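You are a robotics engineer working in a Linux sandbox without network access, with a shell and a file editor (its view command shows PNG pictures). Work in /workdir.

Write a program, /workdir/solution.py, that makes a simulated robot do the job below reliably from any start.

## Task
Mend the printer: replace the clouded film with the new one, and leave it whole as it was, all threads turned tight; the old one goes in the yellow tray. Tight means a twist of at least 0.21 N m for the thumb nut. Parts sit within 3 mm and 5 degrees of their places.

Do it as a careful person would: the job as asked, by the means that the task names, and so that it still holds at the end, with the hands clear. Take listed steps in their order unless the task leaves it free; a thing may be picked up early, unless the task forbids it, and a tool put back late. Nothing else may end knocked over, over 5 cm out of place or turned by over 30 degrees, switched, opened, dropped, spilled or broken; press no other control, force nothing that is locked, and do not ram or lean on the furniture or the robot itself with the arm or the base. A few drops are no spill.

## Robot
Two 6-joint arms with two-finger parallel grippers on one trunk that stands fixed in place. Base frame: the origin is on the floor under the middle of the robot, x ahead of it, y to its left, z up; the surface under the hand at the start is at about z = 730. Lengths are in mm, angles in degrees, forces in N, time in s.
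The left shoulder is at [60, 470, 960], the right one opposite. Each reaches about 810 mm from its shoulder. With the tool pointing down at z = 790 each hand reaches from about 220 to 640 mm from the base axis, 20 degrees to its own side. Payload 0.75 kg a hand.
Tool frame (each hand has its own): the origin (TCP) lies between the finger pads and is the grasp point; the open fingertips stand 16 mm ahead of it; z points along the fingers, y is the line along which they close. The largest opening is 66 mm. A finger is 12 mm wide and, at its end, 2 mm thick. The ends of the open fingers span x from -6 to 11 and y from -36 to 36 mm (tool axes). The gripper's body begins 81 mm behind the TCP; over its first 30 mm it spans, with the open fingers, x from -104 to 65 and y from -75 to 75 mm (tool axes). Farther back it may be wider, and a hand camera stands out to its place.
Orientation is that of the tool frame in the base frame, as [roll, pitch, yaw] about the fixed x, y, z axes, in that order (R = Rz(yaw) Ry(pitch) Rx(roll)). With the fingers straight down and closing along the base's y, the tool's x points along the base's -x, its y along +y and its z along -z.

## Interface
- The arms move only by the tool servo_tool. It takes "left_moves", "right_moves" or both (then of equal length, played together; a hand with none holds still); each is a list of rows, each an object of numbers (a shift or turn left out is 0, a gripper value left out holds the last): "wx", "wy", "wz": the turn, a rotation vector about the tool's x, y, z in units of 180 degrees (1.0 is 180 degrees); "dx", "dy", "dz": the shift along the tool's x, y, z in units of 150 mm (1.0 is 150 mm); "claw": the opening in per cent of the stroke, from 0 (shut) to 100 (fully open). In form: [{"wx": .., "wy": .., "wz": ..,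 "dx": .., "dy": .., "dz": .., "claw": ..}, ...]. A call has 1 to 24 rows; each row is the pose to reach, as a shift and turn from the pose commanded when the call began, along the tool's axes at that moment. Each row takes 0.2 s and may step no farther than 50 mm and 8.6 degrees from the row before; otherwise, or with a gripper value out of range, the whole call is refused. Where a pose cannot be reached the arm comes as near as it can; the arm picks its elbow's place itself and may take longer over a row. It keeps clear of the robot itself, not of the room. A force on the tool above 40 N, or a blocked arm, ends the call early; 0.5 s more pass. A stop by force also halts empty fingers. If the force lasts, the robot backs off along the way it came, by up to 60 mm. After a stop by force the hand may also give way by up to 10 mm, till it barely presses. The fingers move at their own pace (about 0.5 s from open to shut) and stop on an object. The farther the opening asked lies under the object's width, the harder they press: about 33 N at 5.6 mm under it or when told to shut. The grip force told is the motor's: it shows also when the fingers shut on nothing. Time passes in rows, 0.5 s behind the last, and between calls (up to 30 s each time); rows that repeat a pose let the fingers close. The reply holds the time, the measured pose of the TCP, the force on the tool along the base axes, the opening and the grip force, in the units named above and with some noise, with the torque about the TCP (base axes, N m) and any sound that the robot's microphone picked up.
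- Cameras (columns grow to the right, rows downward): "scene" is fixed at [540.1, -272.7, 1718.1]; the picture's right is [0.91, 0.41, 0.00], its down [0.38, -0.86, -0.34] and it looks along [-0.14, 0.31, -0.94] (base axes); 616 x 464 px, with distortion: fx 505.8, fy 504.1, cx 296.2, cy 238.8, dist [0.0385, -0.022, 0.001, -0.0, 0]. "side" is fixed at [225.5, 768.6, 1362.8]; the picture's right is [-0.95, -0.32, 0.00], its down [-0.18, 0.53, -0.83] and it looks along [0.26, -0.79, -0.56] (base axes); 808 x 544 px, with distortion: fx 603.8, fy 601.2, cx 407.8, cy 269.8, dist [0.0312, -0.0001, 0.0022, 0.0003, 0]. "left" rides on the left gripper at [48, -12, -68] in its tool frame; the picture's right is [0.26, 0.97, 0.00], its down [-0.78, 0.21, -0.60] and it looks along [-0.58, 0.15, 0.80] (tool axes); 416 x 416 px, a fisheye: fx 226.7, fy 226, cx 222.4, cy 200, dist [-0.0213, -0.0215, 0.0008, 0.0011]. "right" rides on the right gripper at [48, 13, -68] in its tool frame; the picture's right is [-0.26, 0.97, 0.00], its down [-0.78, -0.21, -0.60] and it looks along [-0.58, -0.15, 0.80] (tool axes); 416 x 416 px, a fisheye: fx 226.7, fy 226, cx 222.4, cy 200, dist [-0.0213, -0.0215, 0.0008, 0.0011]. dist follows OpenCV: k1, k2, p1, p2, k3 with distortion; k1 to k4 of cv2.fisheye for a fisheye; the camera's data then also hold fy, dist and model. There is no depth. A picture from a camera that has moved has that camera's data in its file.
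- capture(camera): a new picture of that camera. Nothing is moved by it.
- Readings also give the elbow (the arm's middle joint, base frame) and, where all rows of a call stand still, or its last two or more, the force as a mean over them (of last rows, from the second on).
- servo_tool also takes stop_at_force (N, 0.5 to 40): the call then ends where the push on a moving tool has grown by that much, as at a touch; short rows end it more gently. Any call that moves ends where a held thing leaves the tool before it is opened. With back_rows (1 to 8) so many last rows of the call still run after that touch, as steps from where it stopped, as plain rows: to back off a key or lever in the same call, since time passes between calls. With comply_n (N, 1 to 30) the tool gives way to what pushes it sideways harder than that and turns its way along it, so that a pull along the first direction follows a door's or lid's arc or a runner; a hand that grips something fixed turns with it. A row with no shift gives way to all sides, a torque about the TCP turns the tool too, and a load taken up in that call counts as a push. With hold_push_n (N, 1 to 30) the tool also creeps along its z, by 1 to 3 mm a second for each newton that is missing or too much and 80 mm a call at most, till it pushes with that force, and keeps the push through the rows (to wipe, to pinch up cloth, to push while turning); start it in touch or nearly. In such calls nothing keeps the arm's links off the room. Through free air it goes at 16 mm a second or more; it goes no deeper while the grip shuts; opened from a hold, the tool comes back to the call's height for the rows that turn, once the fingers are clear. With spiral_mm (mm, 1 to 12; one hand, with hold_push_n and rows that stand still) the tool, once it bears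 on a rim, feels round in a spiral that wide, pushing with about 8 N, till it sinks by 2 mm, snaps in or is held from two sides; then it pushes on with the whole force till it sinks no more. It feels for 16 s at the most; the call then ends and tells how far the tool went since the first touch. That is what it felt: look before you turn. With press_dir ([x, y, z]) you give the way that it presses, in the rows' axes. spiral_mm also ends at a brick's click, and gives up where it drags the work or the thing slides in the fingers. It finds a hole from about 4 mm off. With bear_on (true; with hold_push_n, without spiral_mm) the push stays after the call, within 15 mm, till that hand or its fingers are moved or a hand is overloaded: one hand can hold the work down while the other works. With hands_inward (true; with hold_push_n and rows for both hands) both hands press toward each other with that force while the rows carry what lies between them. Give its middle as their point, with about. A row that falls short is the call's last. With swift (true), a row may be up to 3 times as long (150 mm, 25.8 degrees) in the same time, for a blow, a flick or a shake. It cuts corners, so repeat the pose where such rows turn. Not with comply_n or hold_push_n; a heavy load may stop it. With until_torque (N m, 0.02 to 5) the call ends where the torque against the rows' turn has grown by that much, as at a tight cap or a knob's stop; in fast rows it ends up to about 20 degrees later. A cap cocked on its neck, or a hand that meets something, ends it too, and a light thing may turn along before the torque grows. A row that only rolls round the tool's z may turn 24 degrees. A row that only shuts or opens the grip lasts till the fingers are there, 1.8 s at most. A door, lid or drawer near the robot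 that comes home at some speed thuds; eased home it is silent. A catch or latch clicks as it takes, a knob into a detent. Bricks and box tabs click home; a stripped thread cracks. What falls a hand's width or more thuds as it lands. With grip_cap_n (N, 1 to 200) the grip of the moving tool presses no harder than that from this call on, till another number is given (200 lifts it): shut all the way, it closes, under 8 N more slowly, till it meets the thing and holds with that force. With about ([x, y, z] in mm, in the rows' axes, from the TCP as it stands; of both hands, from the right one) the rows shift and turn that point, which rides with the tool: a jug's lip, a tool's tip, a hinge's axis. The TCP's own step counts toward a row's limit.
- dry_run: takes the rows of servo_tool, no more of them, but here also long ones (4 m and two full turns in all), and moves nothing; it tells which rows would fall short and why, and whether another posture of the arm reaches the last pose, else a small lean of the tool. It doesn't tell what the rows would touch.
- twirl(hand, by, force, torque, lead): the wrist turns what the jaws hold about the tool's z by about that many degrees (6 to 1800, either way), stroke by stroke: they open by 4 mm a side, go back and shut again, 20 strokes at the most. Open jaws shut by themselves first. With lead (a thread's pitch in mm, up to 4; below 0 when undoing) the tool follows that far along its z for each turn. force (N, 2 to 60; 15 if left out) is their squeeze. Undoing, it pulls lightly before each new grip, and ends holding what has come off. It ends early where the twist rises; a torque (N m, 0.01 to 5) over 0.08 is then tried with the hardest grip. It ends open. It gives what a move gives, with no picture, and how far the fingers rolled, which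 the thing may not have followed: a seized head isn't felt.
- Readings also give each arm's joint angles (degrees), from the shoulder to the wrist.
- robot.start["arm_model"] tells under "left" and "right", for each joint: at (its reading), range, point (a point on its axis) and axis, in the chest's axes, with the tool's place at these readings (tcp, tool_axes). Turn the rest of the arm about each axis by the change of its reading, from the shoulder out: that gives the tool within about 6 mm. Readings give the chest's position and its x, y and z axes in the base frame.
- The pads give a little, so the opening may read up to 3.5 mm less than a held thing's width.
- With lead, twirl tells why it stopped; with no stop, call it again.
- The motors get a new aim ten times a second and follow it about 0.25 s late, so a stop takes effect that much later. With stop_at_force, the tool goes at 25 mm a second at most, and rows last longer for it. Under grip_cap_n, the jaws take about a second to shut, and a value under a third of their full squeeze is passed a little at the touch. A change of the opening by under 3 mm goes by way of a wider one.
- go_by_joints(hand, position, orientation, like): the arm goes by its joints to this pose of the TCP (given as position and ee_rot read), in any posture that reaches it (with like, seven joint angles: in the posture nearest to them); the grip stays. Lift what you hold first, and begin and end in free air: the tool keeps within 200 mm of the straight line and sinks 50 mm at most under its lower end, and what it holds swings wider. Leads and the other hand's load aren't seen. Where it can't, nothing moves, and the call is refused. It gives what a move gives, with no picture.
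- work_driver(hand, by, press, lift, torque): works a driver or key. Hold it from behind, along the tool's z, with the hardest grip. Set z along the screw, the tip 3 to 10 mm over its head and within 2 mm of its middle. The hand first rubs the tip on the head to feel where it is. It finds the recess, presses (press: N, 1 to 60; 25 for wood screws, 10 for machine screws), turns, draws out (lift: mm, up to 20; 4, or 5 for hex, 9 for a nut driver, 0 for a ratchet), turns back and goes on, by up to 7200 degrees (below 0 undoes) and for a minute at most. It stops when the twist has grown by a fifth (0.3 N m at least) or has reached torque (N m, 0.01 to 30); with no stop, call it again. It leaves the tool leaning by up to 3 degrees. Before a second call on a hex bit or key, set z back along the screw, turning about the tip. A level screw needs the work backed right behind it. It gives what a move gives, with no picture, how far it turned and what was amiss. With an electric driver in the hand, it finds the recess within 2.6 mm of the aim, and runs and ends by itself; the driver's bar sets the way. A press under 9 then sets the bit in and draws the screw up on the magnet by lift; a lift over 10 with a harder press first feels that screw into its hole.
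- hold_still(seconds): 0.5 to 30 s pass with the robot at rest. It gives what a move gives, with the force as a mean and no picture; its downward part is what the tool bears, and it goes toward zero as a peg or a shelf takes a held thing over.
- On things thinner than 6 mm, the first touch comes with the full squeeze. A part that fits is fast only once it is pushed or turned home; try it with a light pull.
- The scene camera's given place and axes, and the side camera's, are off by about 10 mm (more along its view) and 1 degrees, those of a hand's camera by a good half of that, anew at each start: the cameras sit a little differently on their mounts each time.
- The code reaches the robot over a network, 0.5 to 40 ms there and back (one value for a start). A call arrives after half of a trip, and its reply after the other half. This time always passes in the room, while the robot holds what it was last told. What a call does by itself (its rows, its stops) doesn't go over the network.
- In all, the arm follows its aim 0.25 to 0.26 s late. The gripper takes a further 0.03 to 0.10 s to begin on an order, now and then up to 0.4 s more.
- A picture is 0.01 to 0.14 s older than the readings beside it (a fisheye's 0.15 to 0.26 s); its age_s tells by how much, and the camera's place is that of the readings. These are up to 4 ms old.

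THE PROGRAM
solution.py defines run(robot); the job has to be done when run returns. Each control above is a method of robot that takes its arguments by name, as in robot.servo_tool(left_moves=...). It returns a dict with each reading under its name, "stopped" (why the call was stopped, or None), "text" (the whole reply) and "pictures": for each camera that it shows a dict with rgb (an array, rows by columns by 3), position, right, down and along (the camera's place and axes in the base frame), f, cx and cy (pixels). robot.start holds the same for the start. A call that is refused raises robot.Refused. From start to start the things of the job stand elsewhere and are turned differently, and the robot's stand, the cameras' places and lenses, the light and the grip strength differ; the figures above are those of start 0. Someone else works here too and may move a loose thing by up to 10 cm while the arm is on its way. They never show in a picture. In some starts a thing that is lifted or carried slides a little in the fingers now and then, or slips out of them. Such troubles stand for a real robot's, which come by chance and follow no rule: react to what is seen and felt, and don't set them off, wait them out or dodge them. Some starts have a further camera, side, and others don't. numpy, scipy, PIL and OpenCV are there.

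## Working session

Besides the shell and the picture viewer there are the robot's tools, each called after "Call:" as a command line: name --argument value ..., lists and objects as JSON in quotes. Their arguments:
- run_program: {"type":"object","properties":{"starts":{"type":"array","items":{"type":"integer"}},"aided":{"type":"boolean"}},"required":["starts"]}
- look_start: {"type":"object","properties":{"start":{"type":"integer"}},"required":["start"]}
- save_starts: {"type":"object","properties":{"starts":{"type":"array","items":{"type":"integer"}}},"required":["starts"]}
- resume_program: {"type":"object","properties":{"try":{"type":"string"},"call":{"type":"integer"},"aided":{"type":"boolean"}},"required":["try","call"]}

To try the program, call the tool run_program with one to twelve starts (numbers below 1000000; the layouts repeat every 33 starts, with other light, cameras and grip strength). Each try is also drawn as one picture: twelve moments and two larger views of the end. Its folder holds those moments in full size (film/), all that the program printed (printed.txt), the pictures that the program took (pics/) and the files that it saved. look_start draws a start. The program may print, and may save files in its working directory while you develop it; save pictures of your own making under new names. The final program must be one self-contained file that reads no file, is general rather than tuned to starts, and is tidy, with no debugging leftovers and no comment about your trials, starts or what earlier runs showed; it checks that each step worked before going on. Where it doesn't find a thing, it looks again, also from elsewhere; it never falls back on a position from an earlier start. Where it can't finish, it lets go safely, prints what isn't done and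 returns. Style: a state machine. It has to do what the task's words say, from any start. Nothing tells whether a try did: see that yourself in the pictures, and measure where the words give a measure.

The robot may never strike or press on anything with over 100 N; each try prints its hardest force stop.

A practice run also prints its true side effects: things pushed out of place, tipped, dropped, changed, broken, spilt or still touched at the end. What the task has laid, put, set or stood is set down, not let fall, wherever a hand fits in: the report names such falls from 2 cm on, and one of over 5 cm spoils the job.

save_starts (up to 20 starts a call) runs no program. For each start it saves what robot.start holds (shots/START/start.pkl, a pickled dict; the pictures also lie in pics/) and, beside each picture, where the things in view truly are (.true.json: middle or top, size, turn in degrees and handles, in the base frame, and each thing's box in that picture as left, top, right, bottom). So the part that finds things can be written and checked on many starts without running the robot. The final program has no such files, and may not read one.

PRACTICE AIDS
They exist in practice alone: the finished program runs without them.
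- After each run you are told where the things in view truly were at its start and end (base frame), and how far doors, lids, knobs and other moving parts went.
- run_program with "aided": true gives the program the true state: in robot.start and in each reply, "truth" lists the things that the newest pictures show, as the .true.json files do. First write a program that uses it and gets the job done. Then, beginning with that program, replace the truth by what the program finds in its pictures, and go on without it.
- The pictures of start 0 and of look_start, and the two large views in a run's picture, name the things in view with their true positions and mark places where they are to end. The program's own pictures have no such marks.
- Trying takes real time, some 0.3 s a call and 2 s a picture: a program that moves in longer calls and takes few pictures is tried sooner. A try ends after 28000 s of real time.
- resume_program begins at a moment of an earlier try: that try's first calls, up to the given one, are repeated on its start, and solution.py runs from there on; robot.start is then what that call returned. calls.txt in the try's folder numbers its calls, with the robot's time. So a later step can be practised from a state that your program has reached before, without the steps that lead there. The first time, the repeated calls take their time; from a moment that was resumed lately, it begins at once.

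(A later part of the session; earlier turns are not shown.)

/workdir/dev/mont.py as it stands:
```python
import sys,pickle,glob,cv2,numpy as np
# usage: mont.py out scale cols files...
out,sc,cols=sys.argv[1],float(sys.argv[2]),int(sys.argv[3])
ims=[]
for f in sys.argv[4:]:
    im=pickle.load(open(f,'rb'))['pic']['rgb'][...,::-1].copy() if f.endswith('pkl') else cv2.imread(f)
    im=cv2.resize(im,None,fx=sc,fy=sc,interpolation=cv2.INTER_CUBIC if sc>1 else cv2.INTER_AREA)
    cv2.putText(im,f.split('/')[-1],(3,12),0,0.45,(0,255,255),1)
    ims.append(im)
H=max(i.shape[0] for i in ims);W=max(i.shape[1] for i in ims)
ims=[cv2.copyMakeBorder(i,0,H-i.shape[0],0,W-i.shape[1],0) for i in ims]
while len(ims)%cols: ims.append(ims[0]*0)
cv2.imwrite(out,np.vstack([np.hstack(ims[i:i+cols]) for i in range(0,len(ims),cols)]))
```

```bash
cd /workdir && cat src/70_job.py
```

```text
# ---------------------------------------------------------------------------
# The job
# ---------------------------------------------------------------------------

THREAD, PITCH, PILOT = 6 * 360, 1.0, 3.0
# The torque reading that counts as tight, grip by grip; it keeps a margin over 0.21 N m for the wrist's friction.
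TIGHT_READINGS = (0.46, 0.46, 0.46, 0.43, 0.4, 0.37, 0.34)
LEAN_FRICTION = 0.003
NUT_OPENING = 41
MOST_STROKES, MOST_TROUBLES, MOST_STATES = 45, 8, 200


class Job:
    """A state machine: each state is a method that returns the next state, and any trouble leads to recover."""

    def __init__(self, robot):
        self.link = Link(robot)
        self.world = World(self.link)
        self.planner = Planner(self.world)
        self.resting, self.calibrated = set(), set()
        self.arm = self.thing = self.goal = self.plan = None
        self.troubles = Counter()

    def run(self):
        state = self.decide
        state = LOG.pop('first', state)  #DBG
        for _ in range(MOST_STATES):
            checkpoint(self, state)  #DBG
            if state.__name__ in globals().get('STOP_AT', ()) and (self.troubles or globals().get('ANYWAY')): return  #DBG
            try:
                state = state()
            except (Trouble, np.linalg.LinAlgError) as trouble:
                trace('TROUBLE', trouble)  #DBG
                print(f"{state.__name__}: {trouble}")
                self.troubles[self.thing] += 1
                if sum(self.troubles.values()) > globals().get('STOP_AFTER', 99): return checkpoint(self, self.recover)  #DBG
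                state = self.recover if self.troubles[self.thing] <= MOST_TROUBLES else self.give_up
            if state is None:
                return
        self.give_up()

    # Moves that several states share

    @staticmethod
    def rest_pose(arm, yaw=0):
        return shift(400, arm.side * 500, 1080) @ turn_z(arm.side * yaw) @ turn_y(-55) @ DOWN

    def rest(self, *arms):
        for arm in arms:
            if arm not in self.resting:
                arm.drive(self.planner.route(arm, self.rest_pose(arm), arm.width))
                arm.fix_command()
                self.resting.add(arm)

    def travel(self, arm, T, opening=None):
        self.rest(*[other for other in self.link.arms if other is not arm])
        self.resting.discard(arm)
        self.arm = arm
        arm.drive(self.planner.route(arm, T, opening or arm.width), rest=2, width=opening)
        arm.fix_command()

    def close_on(self, arm, width):
        arm.set_opening(0)
        trace('  grip', arm.width, arm.get('grip_force'))  #DBG
        if not arm.grips(width):
            raise Trouble(f"the fingers shut to {arm.width} mm, not on the {self.thing.name}")

    def let_go(self, arm):
        arm.relax()
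        arm.set_opening(min(arm.width + 12, FULL_OPEN))

    def look_at_load(self, arm, at_printer=False):
        if not self.world.measure_held(self.world.look(arm, at_printer), self.thing):
            raise Trouble(f"the {self.thing.name} does not show in the hand")

    # Choosing what comes next

    def open_steps(self):
        """What is left to do, in order: (thing, where it goes), with None for the table."""
        world = self.world
        stack = [world.new_film, world.frame, *world.nuts[::-1]]
        steps = [(part, world.printer) for part in stack if not part.seated]
        steps += [(part, world.printer) for part in stack if part.seated and not part.fast]
        if not world.in_tray(world.old_film):
            steps.insert(0, (world.old_film, world.tray))
        elif world.old_film.fallen:
            steps.append((world.old_film, world.tray))
        lowest = min([part.seat[2, 3] for part in stack if not part.mounted] + [FRAME_TOP])
        in_the_way = world.strays()[:1] + [part for part in stack[::-1] if part.mounted and part.seat[2, 3] > lowest]
        return [(part, world.tray if part is world.old_film else None) for part in in_the_way] + steps

    def decide(self):
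        world = self.world
        if any(arm.mount is None for arm in self.link.arms):
            return self.calibrate_cameras
        if world.printer is None or world.printer.lost:
            return self.find_printer
        if len(self.calibrated) < 2:
            return self.calibrate_arm
        world.survey()
        steps = self.open_steps()
        if not steps:
            return self.inspect
        (self.thing, self.goal), self.plan = steps[0], None
        for thing in world.strays()[:1] or world.things:
            if thing.lost:
                self.thing = thing
                return self.find
        if self.thing.shape is not NUT or not self.thing.mounted:
            return self.pick
        if self.goal is None:
            return self.unscrew
        return self.tighten if self.thing.seated else self.screw_on

    # Getting to know the scene

    def calibrate_cameras(self):
        """Find each hand camera's place on its hand from the outline of the fingers."""
        for arm in self.link.arms:
            best = 0.5
            for yaw in (0, -25, 25):
                arm.drive(arm.through([arm.q, arm.joints_for(self.rest_pose(arm, yaw))], 55, 16))
                arm.fix_command()
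                shots = []
                for width in (FULL_OPEN, 48):
                    arm.set_opening(width, rest=1)
                    shots.append((self.link.capture(arm.name, False), arm.width))
                mount, quality = fit_mount(shots, inv(arm.pose) @ shots[-1][0].pose)
                trace('  mount', arm.name, quality, mount[:3, 3])  #DBG
                if quality >= best:
                    arm.mount, best = mount, quality
                if best > 0.85:
                    break
            self.resting.add(arm)
            if arm.mount is None:
                raise Trouble(f"the {arm.name} camera does not show its fingers")
        return self.decide

    def find_printer(self):
        """Look from above, and failing that from each hand in turn."""
        self.rest(*self.link.arms)
        self.calibrated.clear()
        if self.world.find_printer(self.link.capture("scene")):
            return self.decide
        for arm in self.link.arms:
            home = arm.q
            high = shift(300, arm.side * 130, 1060) @ turn_z(arm.side * -30) @ DOWN
            arm.drive(arm.through([home, arm.joints_for(high)], 55, 16), rest=2, width=FULL_OPEN)
            view = self.link.capture(arm.name)
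            arm.drive(arm.through([arm.q, home], 55, 16))
            if self.world.find_printer(view):
                return self.decide
        raise Trouble("the printer is not in sight")

    def calibrate_arm(self):
        """Learn the offsets of one arm's joints from three views of the printer."""
        arm = next(arm for arm in self.link.arms[::-1] if arm not in self.calibrated)
        for index, place in enumerate(((150, 190, 0, 30), (110, 110, -20, 10), (110, 120, 30, -30))):
            self.travel(arm, self.planner.lookout(arm, self.world.printer.pose[:3, 3], *place), FULL_OPEN)
            self.world.look(arm, True, index == 0)
        self.rest(arm)
        self.calibrated.add(arm)
        return self.decide

    def find(self):
        """Look for a lost thing from above, then from the hands: where it was seen last, and all over the mat."""
        world, thing = self.world, self.thing
        self.rest(*self.link.arms)
        guesses = [thing.pose] if world.search(world.overview(), thing) else []
        thing.lost = True
        points = [] if thing.local is None else [thing.pose[:3, 3]] * 2
        points += list(apply(world.printer.pose, [(0, 0, 0), (-140, 0, -DECK), (-30, -240, -DECK), (-30, 240, -DECK)]))
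        for index, point in enumerate(points):
            arm = self.link.arm_near(point)
            self.travel(arm, self.planner.lookout(arm, point, 30, 170, 0, 60 * (index % 2)), FULL_OPEN)
            if world.search(world.look(arm), thing, guesses, tumbled=True):
                return self.decide
        raise Trouble(f"the {thing.name} is not in sight")

    # Moving one part

    def pick(self):
        """Come down on the part, looking twice whether it is still there, and lift it."""
        world, thing = self.world, self.thing
        self.plan = arm, grip, _, _ = self.planner.plan(thing, self.goal)
        mounted, planned = thing.mounted, thing.pose
        self.travel(arm, backed_off(planned @ grip.tool, HOVER), grip.width + 14)
        for height in (18, 0):
            view = world.look(arm, mounted)
            if not (mounted or world.locate(view, thing)):
                raise Trouble(f"the {thing.name} is not where it was")
            change = untwist(inv(planned) @ thing.pose)
            if norm(change[:3]) > 15 or norm(change[3:]) > (16 if thing.shape is NUT else 8):
                raise Trouble(f"the {thing.name} has moved")
            arm.move(backed_off(thing.pose @ grip.tool, height), pace=10, rest=1)
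        arm.settle(thing.pose @ grip.tool, side=0.8)
        if norm((arm.pose - thing.pose @ grip.tool)[:3, 3]) > 8:
            raise Trouble(f"the fingers do not get round the {thing.name}")
        self.close_on(arm, grip.width)
        may_catch = mounted or thing in world.strays()
        thing.put(thing.pose, arm)
        under_platform = PLATFORM_EDGE + 12 - apply(thing.pose, thing.shape.points)[:, 0].min()
        if under_platform > 0:
            arm.move(shift(under_platform, 0, 7) @ arm.pose, pace=10, free=False)
        if not may_catch:
            arm.rise(35, free=False, rest=1)
        elif not arm.slide(STUD_TOP + 12, step=6, most_lag=11):
            raise Trouble(f"the {thing.name} does not come free")
        self.look_at_load(arm)
        if world.on_studs(thing):
            raise Trouble(f"the {thing.name} still hangs on a stud")
        return self.mount if self.plan.parent is world.printer else self.set_down

    def set_down(self):
        """Lower the part onto the table or into the tray until it bears, let go, and see where it lies."""
        world, thing = self.world, self.thing
        arm, _, parent, target = self.plan

        def tool(height):
            return shift(z=height) @ (target if parent is None else parent.pose @ target) @ inv(thing.local)

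        self.travel(arm, tool(45 if parent else 35))
        view = world.look(arm)
        seen = world.measure_held(view, thing)
        if parent:
            planned = parent.pose
            if not world.locate(view, parent) or norm(untwist(inv(planned) @ parent.pose)) > 25:
                raise Trouble("the tray has moved")
            arm.settle(tool(40), side=2, height=6)
        if seen:
            arm.move(tool(14), pace=10, free=False)
        if arm.slide(tool(-20)[2, 3] - arm.pose[2, 3], step=5):
            raise Trouble(f"nothing bears the {thing.name}")
        if seen and arm.pose[2, 3] > tool(9)[2, 3]:
            raise Trouble(f"something lies under the {thing.name}")
        self.let_go(arm)
        thing.put(thing.pose)
        thing.fallen = tilt_of(target) > 45
        arm.rise(HOVER, rest=1)
        if not world.locate(world.look(arm), thing):
            raise Trouble(f"the {thing.name} is not where it was set down")
        if parent and not world.in_tray(thing):
            raise Trouble(f"the {thing.name} is not all in the tray")
        return self.decide

    def over_studs(self, height):
        """The tool's pose that holds the part level, with its holes at a height over the studs' tips."""
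        return self.world.printer.pose @ levelled(self.plan.target, STUD_TOP + height) @ inv(self.thing.local)

    def hole_offsets(self):
        """Look where each of the held part's holes is, from the tip of its stud."""
        self.look_at_load(self.arm)
        tips = apply(levelled(self.plan.target, STUD_TOP), self.thing.holes)
        offsets = apply(inv(self.world.printer.pose) @ self.thing.pose, self.thing.holes) - tips
        trace('  offsets', offsets.ravel(), 'lean', lean_of(self.thing.pose)[:2])  #DBG
        return offsets

    def mount(self):
        """Bring the part's holes close over the studs by sight."""
        arm, thing = self.plan.arm, self.thing
        self.travel(arm, self.over_studs(24))
        self.look_at_load(arm, True)
        for height in (7, 4, 4):
            arm.settle(self.over_studs(height), side=0.5, height=2, point=thing.local[:3, 3])
            offsets = self.hole_offsets()
            if norm(offsets[:, :2]).max() < 0.8 and offsets[:, 2].max() < 7:
                break
        return self.lower_on_studs

    def lower_on_studs(self):
        """Lower the part by feel. Where it catches, stir it; where that fails, back off and aim again."""
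        world, arm, thing = self.world, self.arm, self.thing
        is_nut = thing.shape is NUT
        bottom = -PILOT if is_nut else thing.seat[2, 3] - STUD_TOP
        for attempt in range(7):
            arm.slide(self.over_studs(bottom - 3)[2, 3] - arm.pose[2, 3], step=5)
            offsets = self.hole_offsets()
            depth = offsets[:, 2].max()
            if depth < bottom + (1.5 if is_nut else 3):
                break
            trace('  caught', attempt)  #DBG
            if attempt % 2:
                arm.move(self.over_studs(depth + 5), free=False)
                arm.settle(self.over_studs(depth + 3), height=2, point=thing.local[:3, 3])
            elif is_nut and (attempt > 2 or tilt_of(arm.pose @ DOWN) > 15):
                arm.feel_for_hole()
            else:
                arm.stir(self.over_studs(depth), *((5, 0) if is_nut else (4, 1)))
        else:
            raise Trouble(f"the {thing.name} does not go down on the studs")
        if norm(offsets[:, :2]).min() > 7:
            raise Trouble(f"the {thing.name} has gone down beside the studs")
        if is_nut:
            thing.put(thing.pose, world.printer)
            thing.undone, thing.fast = THREAD, False
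            return self.screw_on
        self.let_go(arm)
        thing.put(world.printer.pose @ thing.seat)
        arm.rise(HOVER, rest=1)
        if not (world.locate(world.look(arm), thing) and thing.mounted):
            raise Trouble(f"the {thing.name} is not down in its place")
        return self.decide

    # Turning a nut

    def nut_tool(self, strokes, yaw, firm=False):
        """The tool's pose around the nut on its stud."""
        return self.world.printer.pose @ shift(*self.thing.local[:3, 3]) @ nut_grip(yaw, strokes.lean, firm).tool

    def tool_yaw(self, strokes):
        yaw = yaw_of(inv(self.world.printer.pose) @ strokes.arm.pose @ DOWN)
        middle = (strokes.low + strokes.high) / 2
        return middle + wrap(yaw - middle)

    def look_at_nut(self, arm):
        """See how the nut is turned, and check the count of its turns against its height."""
        nut = self.thing
        nut.local = shift(*nut.seat[:2, 3], nut.local[2, 3]) @ turn_z(yaw_of(nut.local))
        if not self.world.measure(self.world.look(arm, True), nut, (2, 2, 2, 0.5, 0.5, 20), (shift(), turn_z(15))):
            nut.lost = True
            raise Trouble(f"the {nut.name} does not show on its stud")
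        gap = nut.local[2, 3] - FRAME_TOP
        nut.undone = np.clip(nut.undone, 360 * (gap - 2) / PITCH, 360 * (gap + 2) / PITCH)

    def swing(self, strokes, angle, pace, rise=0.0, press=0.0, firm=False):
        """Rows of joint angles that turn the hand about the stud."""
        arm, yaw = strokes.arm, self.tool_yaw(strokes)
        shares = eased(abs(angle) / pace) if strokes.lean else np.linspace(0, 1, int(abs(angle) / pace) + 2)[1:]
        path = [arm.joints_for(shift(z=rise * f - press) @ self.nut_tool(strokes, yaw + angle * f, firm))
                for f in shares]
        return arm.q + np.array(path) - arm.joints_for(self.nut_tool(strokes, yaw, firm))

    def grip_flats(self, strokes, near, firm=False):
        """Bring the open fingers to a pair of the nut's flats close to a yaw, and shut on them."""
        def flats(yaw):
            return yaw + (yaw_of(self.thing.local) - yaw) % 30 - 15

        arm = strokes.arm
        yaw = flats(np.clip(near, strokes.low + 15, strokes.high - 15))
        if norm((arm.pose - self.nut_tool(strokes, self.tool_yaw(strokes)))[:3, 3]) < 8:
            path = self.swing(strokes, yaw - self.tool_yaw(strokes), 14 if strokes.lean else 23)
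            arm.drive(path, rest=2, width=NUT_OPENING)
        else:
            self.travel(arm, shift(z=25) @ self.nut_tool(strokes, yaw), NUT_OPENING)
            self.look_at_nut(arm)
            arm.move(self.nut_tool(strokes, yaw), pace=10, rest=1)
        self.look_at_nut(arm)
        arm.settle(self.nut_tool(strokes, np.clip(flats(yaw), strokes.low, strokes.high), firm), side=1.0, roll=5)
        self.close_on(arm, NUT_WIDTH)

    def turn_nut(self, strokes, angle, press=0.0, firm=False, rest=0):
        nut, rise = self.thing, PITCH * angle / 360
        nut.local, nut.undone, nut.fast = nut.local @ shift(z=rise) @ turn_z(angle), nut.undone + angle, False
        path = self.swing(strokes, angle, 10 if strokes.lean or firm else 23, rise, press, firm)
        strokes.arm.drive(path, rest, free=False)
        trace('   turned %.0f to %.0f' % (angle, nut.undone), 'z %.1f' % nut.local[2, 3], strokes.arm.get('contact_force'), strokes.arm.get('torque'), strokes.arm.width, (inv(self.nut_tool(strokes, self.tool_yaw(strokes), firm)) @ strokes.arm.pose)[:3, 3], round(self.tool_yaw(strokes), 1))  #DBG

    def leave_nut(self, arm):
        self.let_go(arm)
        arm.rise(25, rest=1)
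        self.look_at_nut(arm)

    def unscrew(self):
        """Turn the nut up stroke by stroke, and lift it off once it is past the thread's end."""
        nut, strokes = self.thing, self.planner.strokes(self.thing)
        arm = strokes.arm
        for _ in range(MOST_STROKES):
            self.grip_flats(strokes, strokes.low)
            self.turn_nut(strokes, np.clip(THREAD + 120 - nut.undone, 30, strokes.high - self.tool_yaw(strokes)))
            if nut.undone > THREAD + 60:
                break
        else:
            raise Trouble(f"the {nut.name} does not come up its thread")
        nut.put(nut.pose, arm)
        if not arm.slide(12, step=4, most_lag=8):
            nut.undone = THREAD - 200
            raise Trouble(f"the {nut.name} does not come off")
        arm.rise(10, rest=1)
        self.look_at_load(arm)
        self.plan = self.planner.plan(nut, None)
        return self.set_down

    def screw_on(self):
        """Run the nut down its thread to its seat. Tightening waits until both nuts are there."""
        nut, strokes = self.thing, self.planner.strokes(self.thing, self.plan and self.plan.grip)
        nut.undone = min(nut.undone, THREAD)
        for stroke in range(MOST_STROKES):
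            if all(each.seated for each in self.world.nuts):
                return self.tighten
            if nut.seated:
                self.leave_nut(strokes.arm)
                return self.decide
            if stroke or not strokes.arm.grips(NUT_WIDTH):
                self.grip_flats(strokes, strokes.high)
            angle = min(self.tool_yaw(strokes) - strokes.low, nut.undone - 10)
            if nut.undone > THREAD - 300:
                self.start_thread(strokes, -angle)
            else:
                self.turn_nut(strokes, -angle)
        raise Trouble(f"the {nut.name} does not go down its thread")

    def start_thread(self, strokes, angle):
        """Press the nut down while turning it, and see that it is still on its stud before the fingers open.

        A hand that leans because the nut has slid in it stops short of the tower.
        """
        nut, arm = self.thing, strokes.arm
        in_hand, obstacles = inv(arm.pose) @ nut.pose, self.planner.obstacles(nut)
        rooms = [self.planner.room(arm.pose_at(q), arm.width, obstacles) for q in self.swing(strokes, angle, 6)]
        trace('  least room %.1f' % min(rooms), 'tilt %.1f' % tilt_of(inv(self.nut_tool(strokes, self.tool_yaw(strokes))) @ arm.pose))  #DBG
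        if min(rooms) < 4:
            angle *= 0.85 * np.argmax(np.less(rooms, 4)) / len(rooms)
        self.turn_nut(strokes, angle, press=4.0, rest=2)
        nut.put(arm.pose @ in_hand, arm)
        self.look_at_load(arm)
        trace('  started', (inv(self.world.printer.pose @ nut.seat) @ nut.pose)[:3, 3])  #DBG
        if not self.world.on_studs(nut):
            raise Trouble(f"the {nut.name} has come off its stud")
        nut.put(nut.pose, self.world.printer)

    def tighten(self):
        """Turn on in small steps until the torque is high; grip anew when the fingers begin to slip."""
        nut, strokes = self.thing, self.planner.strokes(self.thing)
        arm = strokes.arm
        for tight in TIGHT_READINGS:
            self.grip_flats(strokes, (strokes.low + strokes.high) / 2 + 55, firm=True)
            torques, width, end = [0.0], arm.width, max(self.tool_yaw(strokes) - 80, strokes.low + 6)
            while self.tool_yaw(strokes) > end and abs(arm.width - width) < 0.6:
                self.turn_nut(strokes, -6, firm=True)
                torques.append(arm.get("torque")[2] - LEAN_FRICTION * strokes.lean)
                if np.mean(torques[-2:]) > tight:
                    trace('  tight at', nut.undone, tight, np.array(torques))  #DBG
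                    nut.undone, nut.fast = 0.0, True
                    self.leave_nut(arm)
                    return self.decide
            trace('  not tight at', nut.undone, tight, np.array(torques))  #DBG
        raise Trouble(f"the {nut.name} does not get tight")

    # Ending, and going on after trouble

    def inspect(self):
        """Look the printer over and take the hands away."""
        world = self.world
        arm = self.link.arm_near(world.printer.pose[:3, 3])
        parts = [world.frame, *world.nuts]
        for yaw in (45, -20):
            self.travel(arm, self.planner.lookout(arm, world.printer.pose[:3, 3], 40, 140, 0, yaw), FULL_OPEN)
            view = world.look(arm, True)
            parts = [part for part in parts if not (world.locate(view, part) and part.mounted)]
            if not parts:
                break
        else:
            raise Trouble(f"the {parts[0].name} does not show in its place")
        self.rest(*self.link.arms)
        world.survey()
        if self.open_steps():
            raise Trouble("a part has left its place")
        print("The new film is in, both thumb nuts are tight, and the clouded film lies in the tray.")

    def recover(self):
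        """Stop pressing. Carry on with a part that is still held clear of the studs; else let go and back off."""
        arm, world = self.arm, self.world
        if arm is None or arm in self.resting:
            return self.decide
        self.planner.tried += [self.plan] if self.plan else []
        arm.relax()
        load = world.held_by(arm)
        if load and arm.width > 3 and arm.get("grip_force") > 8:
            world.measure_held(world.look(arm), load)
            if not world.on_studs(load) and arm.slide(20, step=7, most_lag=11):
                arm.fix_command()
                seen = world.measure_held(world.look(arm), load)
                world.survey()
                onward = seen and self.troubles[load] % 3 and not world.tray.lost
                self.plan = self.planner.plan(load, self.goal if onward else None)
                return self.mount if self.plan.parent is world.printer else self.set_down
            arm.slide(-STUD_TOP, step=5)
        self.let_go(arm)
        if load:
            load.lose()
        arm.rise(30, free=False)
        arm.fix_command()
        return self.decide

    def give_up(self):
        """Lower what is held until it bears, let go, take the hands away and tell what is not done."""
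        arm, world = self.arm, self.world
        steps = self.open_steps() if world.printer else []
        if arm and arm not in self.resting:
            with suppress(Trouble):
                if world.held_by(arm) and arm.width > 3:
                    arm.slide(world.table - arm.pose[2, 3], step=8)
            with suppress(Trouble):
                self.let_go(arm)
                arm.rise(30, free=False)
                self.rest(arm)
        print("The printer is not mended.")
        for thing in dict.fromkeys(thing for thing, _ in steps):
            what = {OLD_FILM: "laid in the tray", NUT: "screwed on tight"}.get(thing.shape, "fitted")
            print(f"Not done: the {thing.name} is not {what}.")


def run(robot):
    if dev_run(robot): return  #DBG
    Job(robot).run()
```

```bash
cd /workdir && cat src/50_world.py src/60_plan.py
```

```text
# ---------------------------------------------------------------------------
# Where things are
# ---------------------------------------------------------------------------


def room_in(cells):
    """For each cell of the grid, the distance to the nearest one that is not among these."""
    return cv2.distanceTransform(np.uint8(cells), cv2.DIST_L2, 3) * CELL


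def footprint(bodies):
    """The cells of the grid that bodies stand on."""
    covered = np.zeros(GRID.shape[:2], np.uint8)
    for shape, T in bodies:
        cells = (apply(T, np.concatenate(shape.hulls))[:, :2] - GRID[0, 0]) / CELL
        cv2.fillConvexPoly(covered, cv2.convexHull(np.int32(cells[:, ::-1].round())), 1)
    return covered > 0


class Printer:
    """A Kalman filter on the printer's place (x, y, z, yaw) and on each joint's offset and play."""
    OFFSET = np.array([1.3, 0.8, 0.8, 3.5, 1.5, 4.5])
    PLAY = np.array([0.12, 0.08, 0.08, 0.2, 0.2, 0.15])

    def __init__(self, arms):
        self.arms, self.lost = arms, True
        self.x = np.r_[0, 0, TABLE + DECK, np.zeros(25)]
        self.P = np.diag(np.square(np.r_[0, 0, 4, 0, np.tile(np.r_[self.OFFSET, self.PLAY], 2)]))

    @property
    def pose(self):
        return shift(*self.x[:3]) @ turn_z(self.x[3])

    def error(self, arm, x):
        return x[4:].reshape(2, 2, 6)[self.arms.index(arm)].sum(0)

    def may_have_slid(self, distance):
        self.P[[0, 1, 3], [0, 1, 3]] += np.square([distance, distance, 0.3 * distance])

    def put_roughly(self, T):
        self.x[[0, 1, 3]], self.lost = (*T[:2, 3], yaw_of(T)), False
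        self.P[[0, 1, 3], [0, 1, 3]] += np.square([30, 30, 6])

    def may_have_played(self, arm):
        play = 10 + 12 * self.arms.index(arm) + np.arange(6)
        keep = np.ones(len(self.x))
        keep[play] = 0.5
        self.x *= keep
        self.P *= np.outer(keep, keep)
        self.P[play, play] += 0.75 * self.PLAY ** 2
        arm.error = self.error(arm, self.x)

    def observe(self, arm, view, group, others, start=None):
        """Match the printer to a hand camera's picture, and learn from it if it matches."""
        def seen(x):
            return inv(arm.chain.forward(arm.q + self.error(arm, x)) @ arm.mount) @ shift(*x[:3]) @ turn_z(x[3])

        expected = inv(seen(self.x))
        H = slopes(lambda d: untwist(expected @ seen(self.x + d)), len(self.x))
        belief = np.linalg.inv(4 * H @ self.P @ H.T + np.diag([1, 1, 1, 0.1, 0.1, 0.1]))
        fit = Fit(view, group, self.pose, belief, others, 6 if start is None else 14, start)
        miss = untwist(inv(self.pose) @ fit.pose)
        trace('  look', arm.name, 'q %.2f' % fit.quality, fit.count, miss)  #DBG
        if fit.count > 30 and fit.quality > (0.45 if fit.count > 120 else 0.55):
            noise = np.linalg.inv(fit.information / 8 + 1e-4 * np.eye(6)) + np.diag([0.02] * 3 + [0.002] * 3)
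            if miss @ np.linalg.solve(H @ self.P @ H.T + noise, miss) > 16:
                trace('  printer slid?')  #DBG
                self.may_have_slid(3)
            gain = self.P @ H.T @ np.linalg.inv(H @ self.P @ H.T + noise)
            self.x += gain @ miss
            self.P -= gain @ H @ self.P
            self.P = (self.P + self.P.T) / 2
            for each in self.arms:
                each.error = self.error(each, self.x)
            view.pose, self.lost = arm.pose @ arm.mount, False
            return True
        return False


class Thing:
    """A loose part. Its pose is kept relative to its parent: the printer, an arm, or None for the room.

    A nut is fast when it is tight, and undone by so many degrees from there.
    """

    def __init__(self, name, shape, period, seat=None, grips=()):
        self.name, self.shape, self.period, self.seat, self.grips = name, shape, period, seat, grips
        self.colour = shape.materials[0]
        self.parent = self.local = None
        self.lost, self.shows_from_above, self.fallen = True, False, False
        self.fast, self.undone = True, 0.0

    @property
    def mounted(self):
        return isinstance(self.parent, Printer)

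    @property
    def seated(self):
        return self.mounted and self.undone < 40

    @property
    def pose(self):
        return self.local if self.parent is None else self.parent.pose @ self.local

    @property
    def holes(self):
        return [(0, 0, 0)] if self.shape is NUT else [(0, -STUD_Y, 0), (0, STUD_Y, 0)]

    def tumbles(self):
        """How it may lie after a fall, relative to a level pose."""
        if self.shape is NUT:
            return [shift(), NUT.tipped(180, 0), *NUT_ON_ITS_SIDE]
        tips = [(0, 0), *product((10, 22), range(0, 360, 45)), *product((40, 60), range(0, 360, 90))]
        return [shift(z=z) @ self.shape.tipped(*tip) for tip in tips for z in (0, 14)]

    def least_turned(self, T, before):
        """Of the poses in which the thing looks as it does at T, the one nearest to another."""
        return T @ turn_z(self.period * round(yaw_of(inv(T) @ before) / self.period))

    def put(self, T, parent=None):
        self.parent, self.local = parent, twist(untwist(T if parent is None else inv(parent.pose) @ T))
        self.lost = False

    def lose(self):
        """It has left its parent, and may have fallen."""
        self.put(self.pose)
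        self.lost = self.fallen = True


class World:
    """What the cameras have shown of the printer, its parts, the tray and the free mat."""

    def __init__(self, link):
        self.link, self.printer = link, None
        self.nuts = [Thing(f"{name} thumb nut", NUT, 30, shift(0, y, FRAME_TOP), NUT_GRIPS)
                     for name, y in (("left", STUD_Y), ("right", -STUD_Y))]
        self.frame = Thing("frame", FRAME, 180, shift(z=FILM_TOP), FRAME_GRIPS)
        self.old_film = Thing("clouded film", OLD_FILM, 360, shift(), FILM_GRIPS)
        self.new_film = Thing("new film", NEW_FILM, 360, shift(), FILM_GRIPS)
        self.tray = Thing("tray", TRAY, 180)
        self.things = [*self.nuts, self.frame, self.old_film, self.new_film, self.tray]
        self.mat, self.bare = np.zeros((2, *GRID.shape[:2]), bool)

    @property
    def table(self):
        return self.printer.pose[2, 3] - DECK

    def bodies(self, *without):
        known = [(t.shape, t.pose) for t in self.things if t.local is not None and t not in without]
        return known + [(PRINTER, self.printer.pose)] * (self.printer not in without)

    def held_by(self, arm):
        return next((t for t in self.things if t.parent is arm), None)

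    def in_tray(self, thing):
        if thing.lost or self.tray.lost or thing.parent:
            return False
        return (np.abs(apply(inv(self.tray.pose) @ thing.pose, thing.shape.points)) < (80, 120, 32)).all()

    def strays(self):
        """The loose parts that lie on or under something else, the uppermost first."""
        loose = [t for t in self.things if t.grips and t.parent is None and t.local is not None
                 and not (t is self.old_film and self.in_tray(t))]
        piled = [t for t in loose if (footprint([(t.shape, t.pose)]) & footprint(self.bodies(t))).sum() > 30]
        return sorted(piled, key=lambda t: -apply(t.pose, t.shape.points)[:, 2].mean())

    def on_studs(self, thing):
        """Whether a stud reaches into one of a part's holes."""
        x, y, z = apply(inv(self.printer.pose) @ thing.pose, thing.holes).T
        return ((np.hypot(x, abs(y) - STUD_Y) < (4 if thing.shape is NUT else 8)) & (z < STUD_TOP - 2)).any()

    def find_printer(self, view):
        """Look for the printer with the parts that sit on it; at the start it is whole."""
        parts = [*self.nuts, self.frame, self.old_film]
        group, others = [(PRINTER, shift())] + [(t.shape, t.seat) for t in parts], []
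        if self.printer:
            group, others = self.printer_group()
        fits = [Fit(view, group, T @ turn_z(yaw), spread((20, 20, 10, 2, 2, 10)), others, 14 if view.fisheye else 4)
                for T in propose(view, group[1:], TABLE + DECK, 180, count=2) for yaw in (0, 180)]
        trace('  find printer', view.camera, [(round(f.quality, 2), f.count, f.pose[:3, 3], round(yaw_of(f.pose))) for f in fits])  #DBG
        fits = [fit for fit in fits if fit.quality > 0.5]
        if self.printer:
            fits = [fit for fit in fits if norm(untwist(inv(self.printer.pose) @ fit.pose)) < 140]
        elif fits:
            self.printer = Printer(self.link.arms)
            for part in parts:
                part.parent, part.local, part.lost = self.printer, part.seat, False
        if fits:
            self.printer.put_roughly(max(fits, key=lambda fit: fit.count).pose)
        return bool(fits)

    def printer_group(self):
        """The printer with the parts that sit on it, and all the other bodies."""
        parts = [t for t in self.things if t.parent is self.printer and t.local is t.seat]
        group = [(PRINTER, shift())] + [(t.shape, t.seat) for t in parts]
        return group if parts else BARE_PRINTER, self.bodies(self.printer, *parts)

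    def look(self, arm, at_printer=False, first=False):
        """A picture from a hand. Where the printer shows in it, it corrects the hand's and the printer's pose."""
        self.printer.may_have_played(arm)
        self.printer.may_have_slid(0.2)
        view = self.link.capture(arm.name)
        group, others = self.printer_group()
        P = self.printer.pose
        start = aim_roughly(view, [(shape, P @ T) for shape, T in group]) @ P if first else None
        found = self.printer.observe(arm, view, group, others, start)
        snap(self, view)  #DBG
        if at_printer and not found:
            self.printer.may_have_slid(30)
            starts = [P] + [T @ turn_z(180 * (abs(wrap(yaw_of(T) - yaw_of(P))) > 90))
                            for T in propose(view, group, P[2, 3], 360)]
            if not any(self.printer.observe(arm, view, group, others, T) for T in starts):
                raise Trouble(f"the {self.what_is_missing(arm, view, others)} is not where it was")
        return view

    def what_is_missing(self, arm, view, others):
        """Note the parts on the printer as lost if it shows bare, and else the printer itself; name what is lost."""
        parts = [t for t in self.things if t.mounted]
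        if not (parts and self.printer.observe(arm, view, BARE_PRINTER, others, self.printer.pose)):
            self.printer.lost = True
            return "printer"
        for part in parts:
            part.lose()
        return parts[-1].name

    def measure(self, view, thing, sigmas, starts=(np.eye(4),), frame=np.eye(4)):
        """Match a thing close to where it is thought to be; sigmas and starts are given in a frame fixed to it."""
        guess, belief, best = thing.pose, spread(sigmas, frame), None
        for start in starts:
            fit = Fit(view, [(thing.shape, shift())], guess, belief, self.bodies(thing), 14,
                      guess @ frame @ start @ inv(frame))
            best = fit if best is None or fit.count * fit.quality > best.count * best.quality else best
            if best.quality > 0.85:
                break
        trace('  measure', thing.name, 'q %.2f' % best.quality, best.count, untwist(inv(guess) @ best.pose), versus(self, thing, best.pose))  #DBG
        if best.quality < 0.5 or best.count < 20 or not self.looks_like(view, thing, best.pose):
            return False
        thing.put(best.pose, thing.parent)
        return True

    def measure_held(self, view, thing):
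        """Match a held thing, which may have slid or swung between the pads."""
        starts = [shift(z=z) @ turn_y(angle) for angle in (0, 8, -8, 18, -18, 30, -30) for z in (0, 7)]
        return self.measure(view, thing, (4, 1, 4, 1.5, 6, 1.5), starts, inv(thing.local) @ shift(*PAD))

    def locate(self, view, thing):
        """Match a thing that the hands don't hold where it was; if that is not convincing, in the whole picture."""
        guesses = [thing.pose @ turn_z(yaw) for yaw in (0, 15 if thing.shape is NUT else 4, -4)]
        return self.search(view, thing, guesses, thing.fallen)

    def looks_like(self, view, thing, T):
        others = self.bodies(thing)
        if thing.colour == BLUE and (agreement(view, [(OLD_FILM, T)], others, CREAM) > 0.4) != (thing is self.old_film):
            return False
        return agreement(view, [(thing.shape, T)], others, thing.colour) > (0.2 if thing.colour == BLACK else 0.45)

    def candidates(self, view, thing):
        """Poses at which a picture may show a thing: on the table, or on the printer."""
        others, P = self.bodies(thing), self.printer.pose
        alike = view.covered([apply(T, hull) for shape, T in others for hull in shape.hulls_of(thing.colour)])
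        deck = footprint([(PRINTER, P)])
        for floor, area in ((self.table, ~deck & ~footprint([(shape, P) for shape in BACKDROP])), (P[2, 3], deck)):
            yield from propose(view, [(thing.shape, shift())], floor, thing.period, alike, area)
        if thing.seat is not None and view.fisheye:
            yield P @ thing.seat

    def search(self, view, thing, guesses=(), tumbled=False):
        """Put a thing where it best matches the picture; it is lost if it matches nowhere."""
        others, best, best_score = self.bodies(thing), None, 0
        slack = 5 if tumbled else 1 if view.fisheye else 0.1
        sigmas = (10, 10, slack * (0.5 if tumbled and thing.shape is NUT else 2), slack, slack, 10)
        starts = chain(guesses, self.candidates(view, thing))
        if tumbled:
            starts = [T @ tumble for tumble, T in product(thing.tumbles(), starts)]
        for T in starts:
            if any(shape is thing.shape and norm((place - T)[:3, 3]) < 20 for shape, place in others):
                continue
            belief = spread(sigmas, inv(T) @ shift(*T[:3, 3]))
            fit = Fit(view, [(thing.shape, shift())], T, belief, others, 14 if view.fisheye else 4)
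            moved = 100
            if thing.local is not None:
                fit.pose = thing.least_turned(fit.pose, thing.pose)
                moved = norm(untwist(inv(thing.pose) @ fit.pose))
            least_quality = 0.5 if view.fisheye and (moved > 5 or fit.count < 90) else 0.4
            score = fit.count * fit.quality * (fit.quality > least_quality) / (1 + moved / 200)
            if score > best_score and self.looks_like(view, thing, fit.pose):
                best, best_score = fit, score
                if fit.quality > 0.88 and view.fisheye and (fit.count > 100 or not tumbled):
                    break
        trace('  search', view.camera, thing.name, *(('q %.2f' % best.quality, best.count, best.pose[:3, 3], round(yaw_of(best.pose)), 'tilt %.0f' % tilt_of(best.pose), versus(self, thing, best.pose)) if best else ['NOT FOUND']))  #DBG
        thing.lost = best is None
        if best:
            self.place(thing, self.tab_side(view, thing, best.pose) if thing.colour == BLUE else best.pose)
        return not thing.lost

    def tab_side(self, view, film, T):
        """A film's pose, turned round if its tab shows on the other side."""
        here, opposite = (agreement(view, [(TAB, T @ turn_z(yaw))], self.bodies(film), BLUE) for yaw in (0, 180))
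        trace('  tab %.2f %.2f' % (here, opposite)) if opposite > 0.2 or here < 0.5 else None  #DBG
        return T @ turn_z(180) if opposite > here + 0.4 else T

    def place(self, thing, T):
        """Note where a thing was seen: in its place on the printer, or loose."""
        thing.put(T)
        if thing.seat is not None:
            off = thing.least_turned(inv(self.printer.pose @ thing.seat) @ T, shift())
            if norm(off[:2, 3]) < 4 and tilt_of(off) < 3:
                if thing.shape is NUT and -3 < off[2, 3] < 9:
                    thing.put(T, self.printer)
                elif abs(off[2, 3]) < 3 and abs(yaw_of(off)) < 3:
                    thing.parent, thing.local = self.printer, thing.seat

    def survey(self):
        """See from above whether the loose things that no arm hides still lie where they did."""
        view = self.overview()
        for thing in self.things:
            if thing.local is None:
                self.search(view, thing)
            elif thing.parent is None and not thing.lost:
                pixels = view.project(apply(inv(view.pose) @ thing.pose, thing.shape.points))
                if (view.at(view.free, pixels) > 0).mean() > 0.6:
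                    before, showed = thing.pose, thing.shows_from_above
                    thing.shows_from_above = self.search(view, thing, [before])
                    then, now = (view.project(apply(inv(view.pose) @ T, thing.shape.middle))
                                 for T in (before, thing.pose))
                    if norm(now - then) < 0.013 * view.focal[0]:
                        thing.local, thing.lost = before, showed and not thing.shows_from_above

    def overview(self):
        """A picture from the scene camera, whose pose is set by the printer; it also renews the free table."""
        view = self.link.capture("scene")
        if self.link.scene_camera is None:
            P = self.printer.pose
            group, others = self.printer_group()
            belief = spread((8, 8, 15, 1, 1, 1), inv(P) @ view.pose)
            for T in propose(view, group[1:], P[2, 3], 180, count=1):
                fit = Fit(view, group, P, belief, others, 4, shift(*(T - P)[:3, 3]) @ P)
                trace('  camera', fit.quality, fit.count, untwist(inv(P) @ fit.pose))  #DBG
                if fit.quality > 0.5 and norm((fit.pose - P)[:3, 3]) < 80:
                    view.pose = self.link.scene_camera = P @ inv(fit.pose) @ view.pose
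        snap(self, view)  #DBG
        labels, light, seen = (view.from_above(a, self.table) for a in (view.labels, view.image[..., 1], view.free > 0))
        self.mat[seen] = labels[seen] == GREEN
        uneven = cv2.morphologyEx(light, cv2.MORPH_GRADIENT, np.ones((3, 3))) > 0.12 * light
        off_mat = room_in(room_in(self.mat) < 15) - 15
        self.bare[seen] = (self.mat | (labels == OTHER) & (off_mat < 120) & (~uneven | (off_mat < 8)))[seen]
        return view

# ---------------------------------------------------------------------------
# Choosing grips, places and ways
# ---------------------------------------------------------------------------

HOVER = 50.0
# target is the thing's pose relative to its new parent.
Plan = namedtuple("Plan", "arm grip parent target")
# The arm, lean and range of tool yaws (printer's frame) for turning a nut.
Strokes = namedtuple("Strokes", "arm lean low high")


class Planner:
    """Plans by least cost; a grip or a spot that has not led to the goal before costs more."""

    def __init__(self, world):
        self.world, self.arms = world, world.link.arms
        self.tried = []

    def obstacles(self, *without):
        backdrop = [(shape, self.world.printer.pose) for shape in BACKDROP]
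        feet = [(ARM_FOOT, shift(*arm.chain.shoulder)) for arm in self.arms]
        return self.world.bodies(*without) + [(PLATFORM, shift())] + feet + backdrop

    def clearance(self, points, obstacles):
        return min(points[:, 2].min() - self.world.table, *[shape.distance(T, points) for shape, T in obstacles])

    def room(self, T, opening, obstacles):
        """The clearance of the hand behind its fingertips."""
        points = hand_points(round(opening))
        return self.clearance(apply(T, points[points[:, 2] < -20]), obstacles)

    def awkwardness(self, arm, T, opening, obstacles, hover=HOVER):
        """A cost for working at a tool pose; infinite where it is out of reach or blocked."""
        q = arm.joints_for(T)
        if joint_margin(q) < 1 or q[2] < 35 or joint_margin(arm.joints_for(shift(z=hover) @ T)) < -2:
            return np.inf
        if self.clearance(apply(T, hand_points(round(opening))), obstacles) < 1:
            return np.inf
        room = self.room(T, opening, obstacles)
        return np.square(np.maximum([(60 - q[2]) / 12, (15 - joint_margin(q)) / 5, (15 - room) / 5], 0)).sum()

    def lookout(self, arm, point, distance, height, bearing=0, yaw=0):
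        """A tool pose from which the hand's camera sees a point, drawn back as far as the arm's reach asks."""
        x, y, _ = point - arm.chain.shoulder
        toward = shift(*point) @ turn_z(np.degrees(np.arctan2(y, x)) - arm.side * bearing)
        for back in range(0, 300, 20):
            T = toward @ shift(-distance - back, 0, height) @ turn_z(arm.side * yaw) @ turn_y(-10 - back / 8) @ DOWN
            if self.awkwardness(arm, T, FULL_OPEN, self.obstacles(), 0) < 3:
                return T
        raise Trouble(f"the {arm.name} hand finds no place to look from")

    def strokes(self, nut, grip=None):
        """The widest stroke that the nearer arm can make, leaning as in a given grip, or else no more than it must."""
        seat, obstacles = self.world.printer.pose @ nut.seat, self.obstacles(nut)
        arm = self.world.link.arm_near(seat[:3, 3])
        x, y, _ = apply(inv(seat), arm.chain.shoulder)
        best, best_span = None, 0
        for lean in [round(tilt_of(grip.tool @ DOWN))] if grip else (0, 10, 20, 30):
            low, least_bend = None, STIFF_ELBOW + (10 if lean else 5)
            for yaw in np.degrees(np.arctan2(-y, -x)) + np.arange(-180, 181, 6):
                T = seat @ nut_grip(yaw, lean).tool
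                if arm.joints_for(T)[2] < least_bend or np.isinf(self.awkwardness(arm, T, 42, obstacles, 25)):
                    low = None
                elif low is None:
                    low = yaw
                elif yaw - low - 1.5 * lean > best_span and yaw - low >= 60:
                    best, best_span = Strokes(arm, lean, low, yaw), yaw - low - 1.5 * lean
            if best_span > 200:
                break
        if best is None:
            raise Trouble(f"no arm can turn the {nut.name}")
        trace('  strokes', best.arm.name, best[1:])  #DBG
        return best

    def reserved(self, thing):
        """The room on the table that a thing must leave for the steps that follow."""
        film, frame, reserved = self.world.new_film, self.world.frame, []
        if thing is not film:
            reserved.append((ROOM_AT_TAB, film.pose))
        if thing.shape is NUT and frame.mounted:
            plan = self.direct(frame, None, self.holds(frame, frame.pose), frame.pose)
            reserved += [(FRAME, plan.target)] if plan else []
        return reserved

    def spots(self, thing):
        """Poses (with costs) at which a thing could be set down on the free mat."""
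        bare = cv2.morphologyEx(np.uint8(self.world.bare), cv2.MORPH_CLOSE, np.ones((3, 3))) > 0
        if thing.parent is None:
            bare |= room_in(~footprint([(thing.shape, thing.pose)])) < 15
        room = room_in(bare & ~footprint(self.obstacles(thing) + self.reserved(thing)))
        off_mat = room_in(~self.world.mat)
        centres = GRID[::3, ::5][room[::3, ::5] > 20]
        home, spots = (self.world.printer.pose @ thing.seat)[:2, 3], []
        area = np.unique(np.concatenate([thing.shape.points * (f, f, 0) for f in (1, 0.6, 0.2)]), axis=0)
        for yaw in range(0, 360, 30):
            turn = turn_z(yaw_of(self.world.printer.pose) + yaw)
            cells = (centres[:, None] + apply(turn, area)[:, :2] - GRID[0, 0]) / CELL
            cells = tuple(np.clip(cells.round().astype(int), 0, np.array(room.shape) - 1).T)
            for centre, gap, overhang in zip(centres, room[cells].min(0), off_mat[cells].max(0)):
                if gap > 8:
                    cost = norm(centre - home) / 60 + max(35 - gap, 0) / 8 + min(overhang, 30) / 5
                    cost += sum(2 for plan in self.tried if norm(plan.target[:2, 3] - centre) < 30)
                    spots.append((cost, shift(*centre, self.world.table) @ turn))
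        return sorted(spots, key=lambda spot: spot[0])

    def holds(self, thing, T):
        """The ways (cost, arm, grip) to take a thing that lies at T."""
        obstacles = self.obstacles(thing) + [(thing.shape, T)]
        holds = [(grip.cost + sum(2 for plan in self.tried if plan.grip is grip)
                  + self.awkwardness(arm, T @ grip.tool, grip.width + 14, obstacles), arm, grip)
                 for arm in self.arms for grip in thing.grips]
        return sorted((hold for hold in holds if hold[0] < np.inf), key=lambda hold: hold[0])

    def direct(self, thing, parent, holds, start, accept=None, rest=np.eye(4)):
        """The best plan that brings a thing from a start to a parent (None for the table) with one of these holds."""
        holds = [hold for hold in holds if sets_down(rest @ hold[2].tool)][:12 if accept else None]
        if not holds:
            return None
        if parent is None:
            targets = [(cost, spot @ rest) for cost, spot in self.spots(thing)]
        elif parent is self.world.tray:
            targets = [(15 - x, turn_z(yaw) @ shift(x, 0, 4)) for x in (15, 5) for yaw in (0, 180)]
        elif thing.shape is NUT:
            strokes = self.strokes(thing)
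            for _, arm, grip in holds:
                target = nut_grip(strokes.high - 3, strokes.lean).tool @ inv(grip.tool)
                if arm is strokes.arm and tilt_of(target) < 5:
                    return Plan(arm, grip, parent, thing.seat @ turn_z(yaw_of(target)))
            return None
        else:
            targets = [(0, thing.seat @ rest)]
        obstacles, best, best_cost = self.obstacles(thing), None, np.inf
        for target_cost, target in targets:
            T = target if parent is None else parent.pose @ target
            for hold_cost, arm, grip in holds:
                if target_cost + hold_cost >= best_cost:
                    break
                wrist_turn = abs(arm.joints_for(T @ grip.tool) - arm.joints_for(start @ grip.tool))[5]
                cost = target_cost + hold_cost + wrist_turn / 90
                if cost < best_cost:
                    cost += self.awkwardness(arm, T @ grip.tool, grip.width + 12, obstacles)
                if cost < best_cost:
                    if accept and not accept(T):
                        break
                    best, best_cost = Plan(arm, grip, parent, target), cost
        return best

    def plan(self, thing, parent):
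        """A plan that brings a thing to a parent, or else to where it can be taken with a better grip."""
        def leads_to(goal):
            return lambda T: self.direct(thing, goal, self.holds(thing, T), T)

        if thing.parent in self.arms:
            holds = [(0, thing.parent, Grip(inv(thing.local), thing.parent.width, 0))]
        else:
            holds = self.holds(thing, thing.pose)
        ways = [(parent, None, shift()), (None, leads_to(parent), shift()), (parent, None, turn_z(thing.period))]
        if thing.shape is NUT:
            ways += product([None], (leads_to(None), None), NUT_ON_ITS_SIDE)
        elif thing is self.world.old_film and not self.world.new_film.mounted:
            ways.append((self.world.printer, None, shift()))
        for goal, accept, rest in ways:
            plan = self.direct(thing, goal, holds, thing.pose, accept, rest)
            if plan:
                self.tried += [plan] * (goal is not parent)
                trace('  plan', thing.name, plan.arm.name, 'yaw', round(yaw_of(plan.grip.tool @ DOWN)), 'lean', round(np.degrees(np.arcsin(-plan.grip.tool[2, 0]))), type(plan.parent).__name__, plan.target[:3, 3], round(yaw_of(plan.target)), 'tilts', round(tilt_of(thing.pose)), round(tilt_of(plan.target)), 'tool', round(tilt_of(thing.pose @ plan.grip.tool @ DOWN)))  #DBG
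                return plan
        raise Trouble(f"there is no way to move the {thing.name}")

    def route(self, arm, goal, opening):
        """Joint angles, row by row, on the lowest clear way: straight, or along a lane nearer to the robot."""
        load = self.world.held_by(arm)
        points, obstacles = hand_points(round(opening)), self.obstacles(load)
        if load:
            points = np.r_[points, apply(load.local, load.shape.points)]
        ends = [arm.pose, goal]
        gaps = [self.clearance(apply(T, points), obstacles) for T in ends]

        def clear(q):
            T = arm.pose_at(q)
            need = min(20, *[min(gap - 2, 4) + 0.5 * norm((T - end)[:2, 3]) for gap, end in zip(gaps, ends)])
            return self.clearance(apply(T, points), obstacles) >= need

        lanes = [np.inf, min(T[0, 3] for T in ends), *(self.world.printer.pose[0, 3] - (90, 130))]
        for level, lane in product(self.world.table + np.arange(60, 400, 20), lanes):
            up, down = ([shift(z=share * max(level - T[2, 3], 0)) @ T for share in (0.2, 0.5, 1)] for T in ends)
            detour = [shift(x=lane - T[0, 3]) @ T for T in (up[-1], down[-1]) if T[0, 3] > lane]
            corners = [arm.drawn_in(T) for T in up + detour + down[::-1]]
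            corners = [arm.q, *np.clip(corners, JOINT_LOW - 2, JOINT_HIGH + 2), arm.joints_for(goal)]
            path = arm.through(corners, *((30, 8) if load else (55, 16)))
            if all(map(clear, [*path, *(path[1:] + path[:-1]) / 2])):
                trace('  route', arm.name, round(level), len(detour), len(path), np.round(gaps))  #DBG
                return path
        raise Trouble(f"the {arm.name} arm finds no clear way")
```

```bash
cd /workdir && R=runs/060_start770/pics; python3 dev/mont.py /tmp/x.png 1.2 3 $R/212_left.png $R/225_left.png $R/227_left.png $R/232_left.png $R/233_scene.png $R/235_left.png; cat runs/060_start770/printed.txt; sed -n 185,215p runs/060_start770/calls.txt | cut -c1-150
```

```text
pick: the clouded film does not show in the hand
mount: the printer is not where it was
mount: the printer is not where it was
mount: the printer is not where it was
mount: the printer is not where it was
mount: the printer is not where it was
mount: the printer is not where it was
mount: the printer is not where it was
mount: the printer is not where it was
The printer is not mended.
Not done: the clouded film is not laid in the tray.
Not done: the new film is not fitted.
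Not done: the frame is not fitted.
Not done: the right thumb nut is not screwed on tight.
Not done: the left thumb nut is not screwed on tight.
185 293.2 s servo_tool
186 294.5 s servo_tool
187 295.9 s servo_tool
188 297.2 s servo_tool
189 298.7 s servo_tool
190 300.1 s servo_tool
191 301.4 s servo_tool
192 302.7 s servo_tool
193 304.0 s servo_tool
194 304.0 s capture
195 305.1 s servo_tool
196 305.1 s capture
197 306.7 s servo_tool
198 308.0 s servo_tool
199 309.4 s servo_tool
200 309.4 s capture
201 309.7 s capture
202 314.1 s servo_tool
203 314.1 s capture
204 315.6 s servo_tool
205 315.6 s capture
206 317.2 s servo_tool
207 318.8 s servo_tool
208 320.1 s servo_tool
209 320.1 s capture
210 320.4 s capture
211 325.0 s servo_tool
212 325.0 s capture
213 326.6 s servo_tool
214 326.6 s capture
215 328.2 s servo_tool
```

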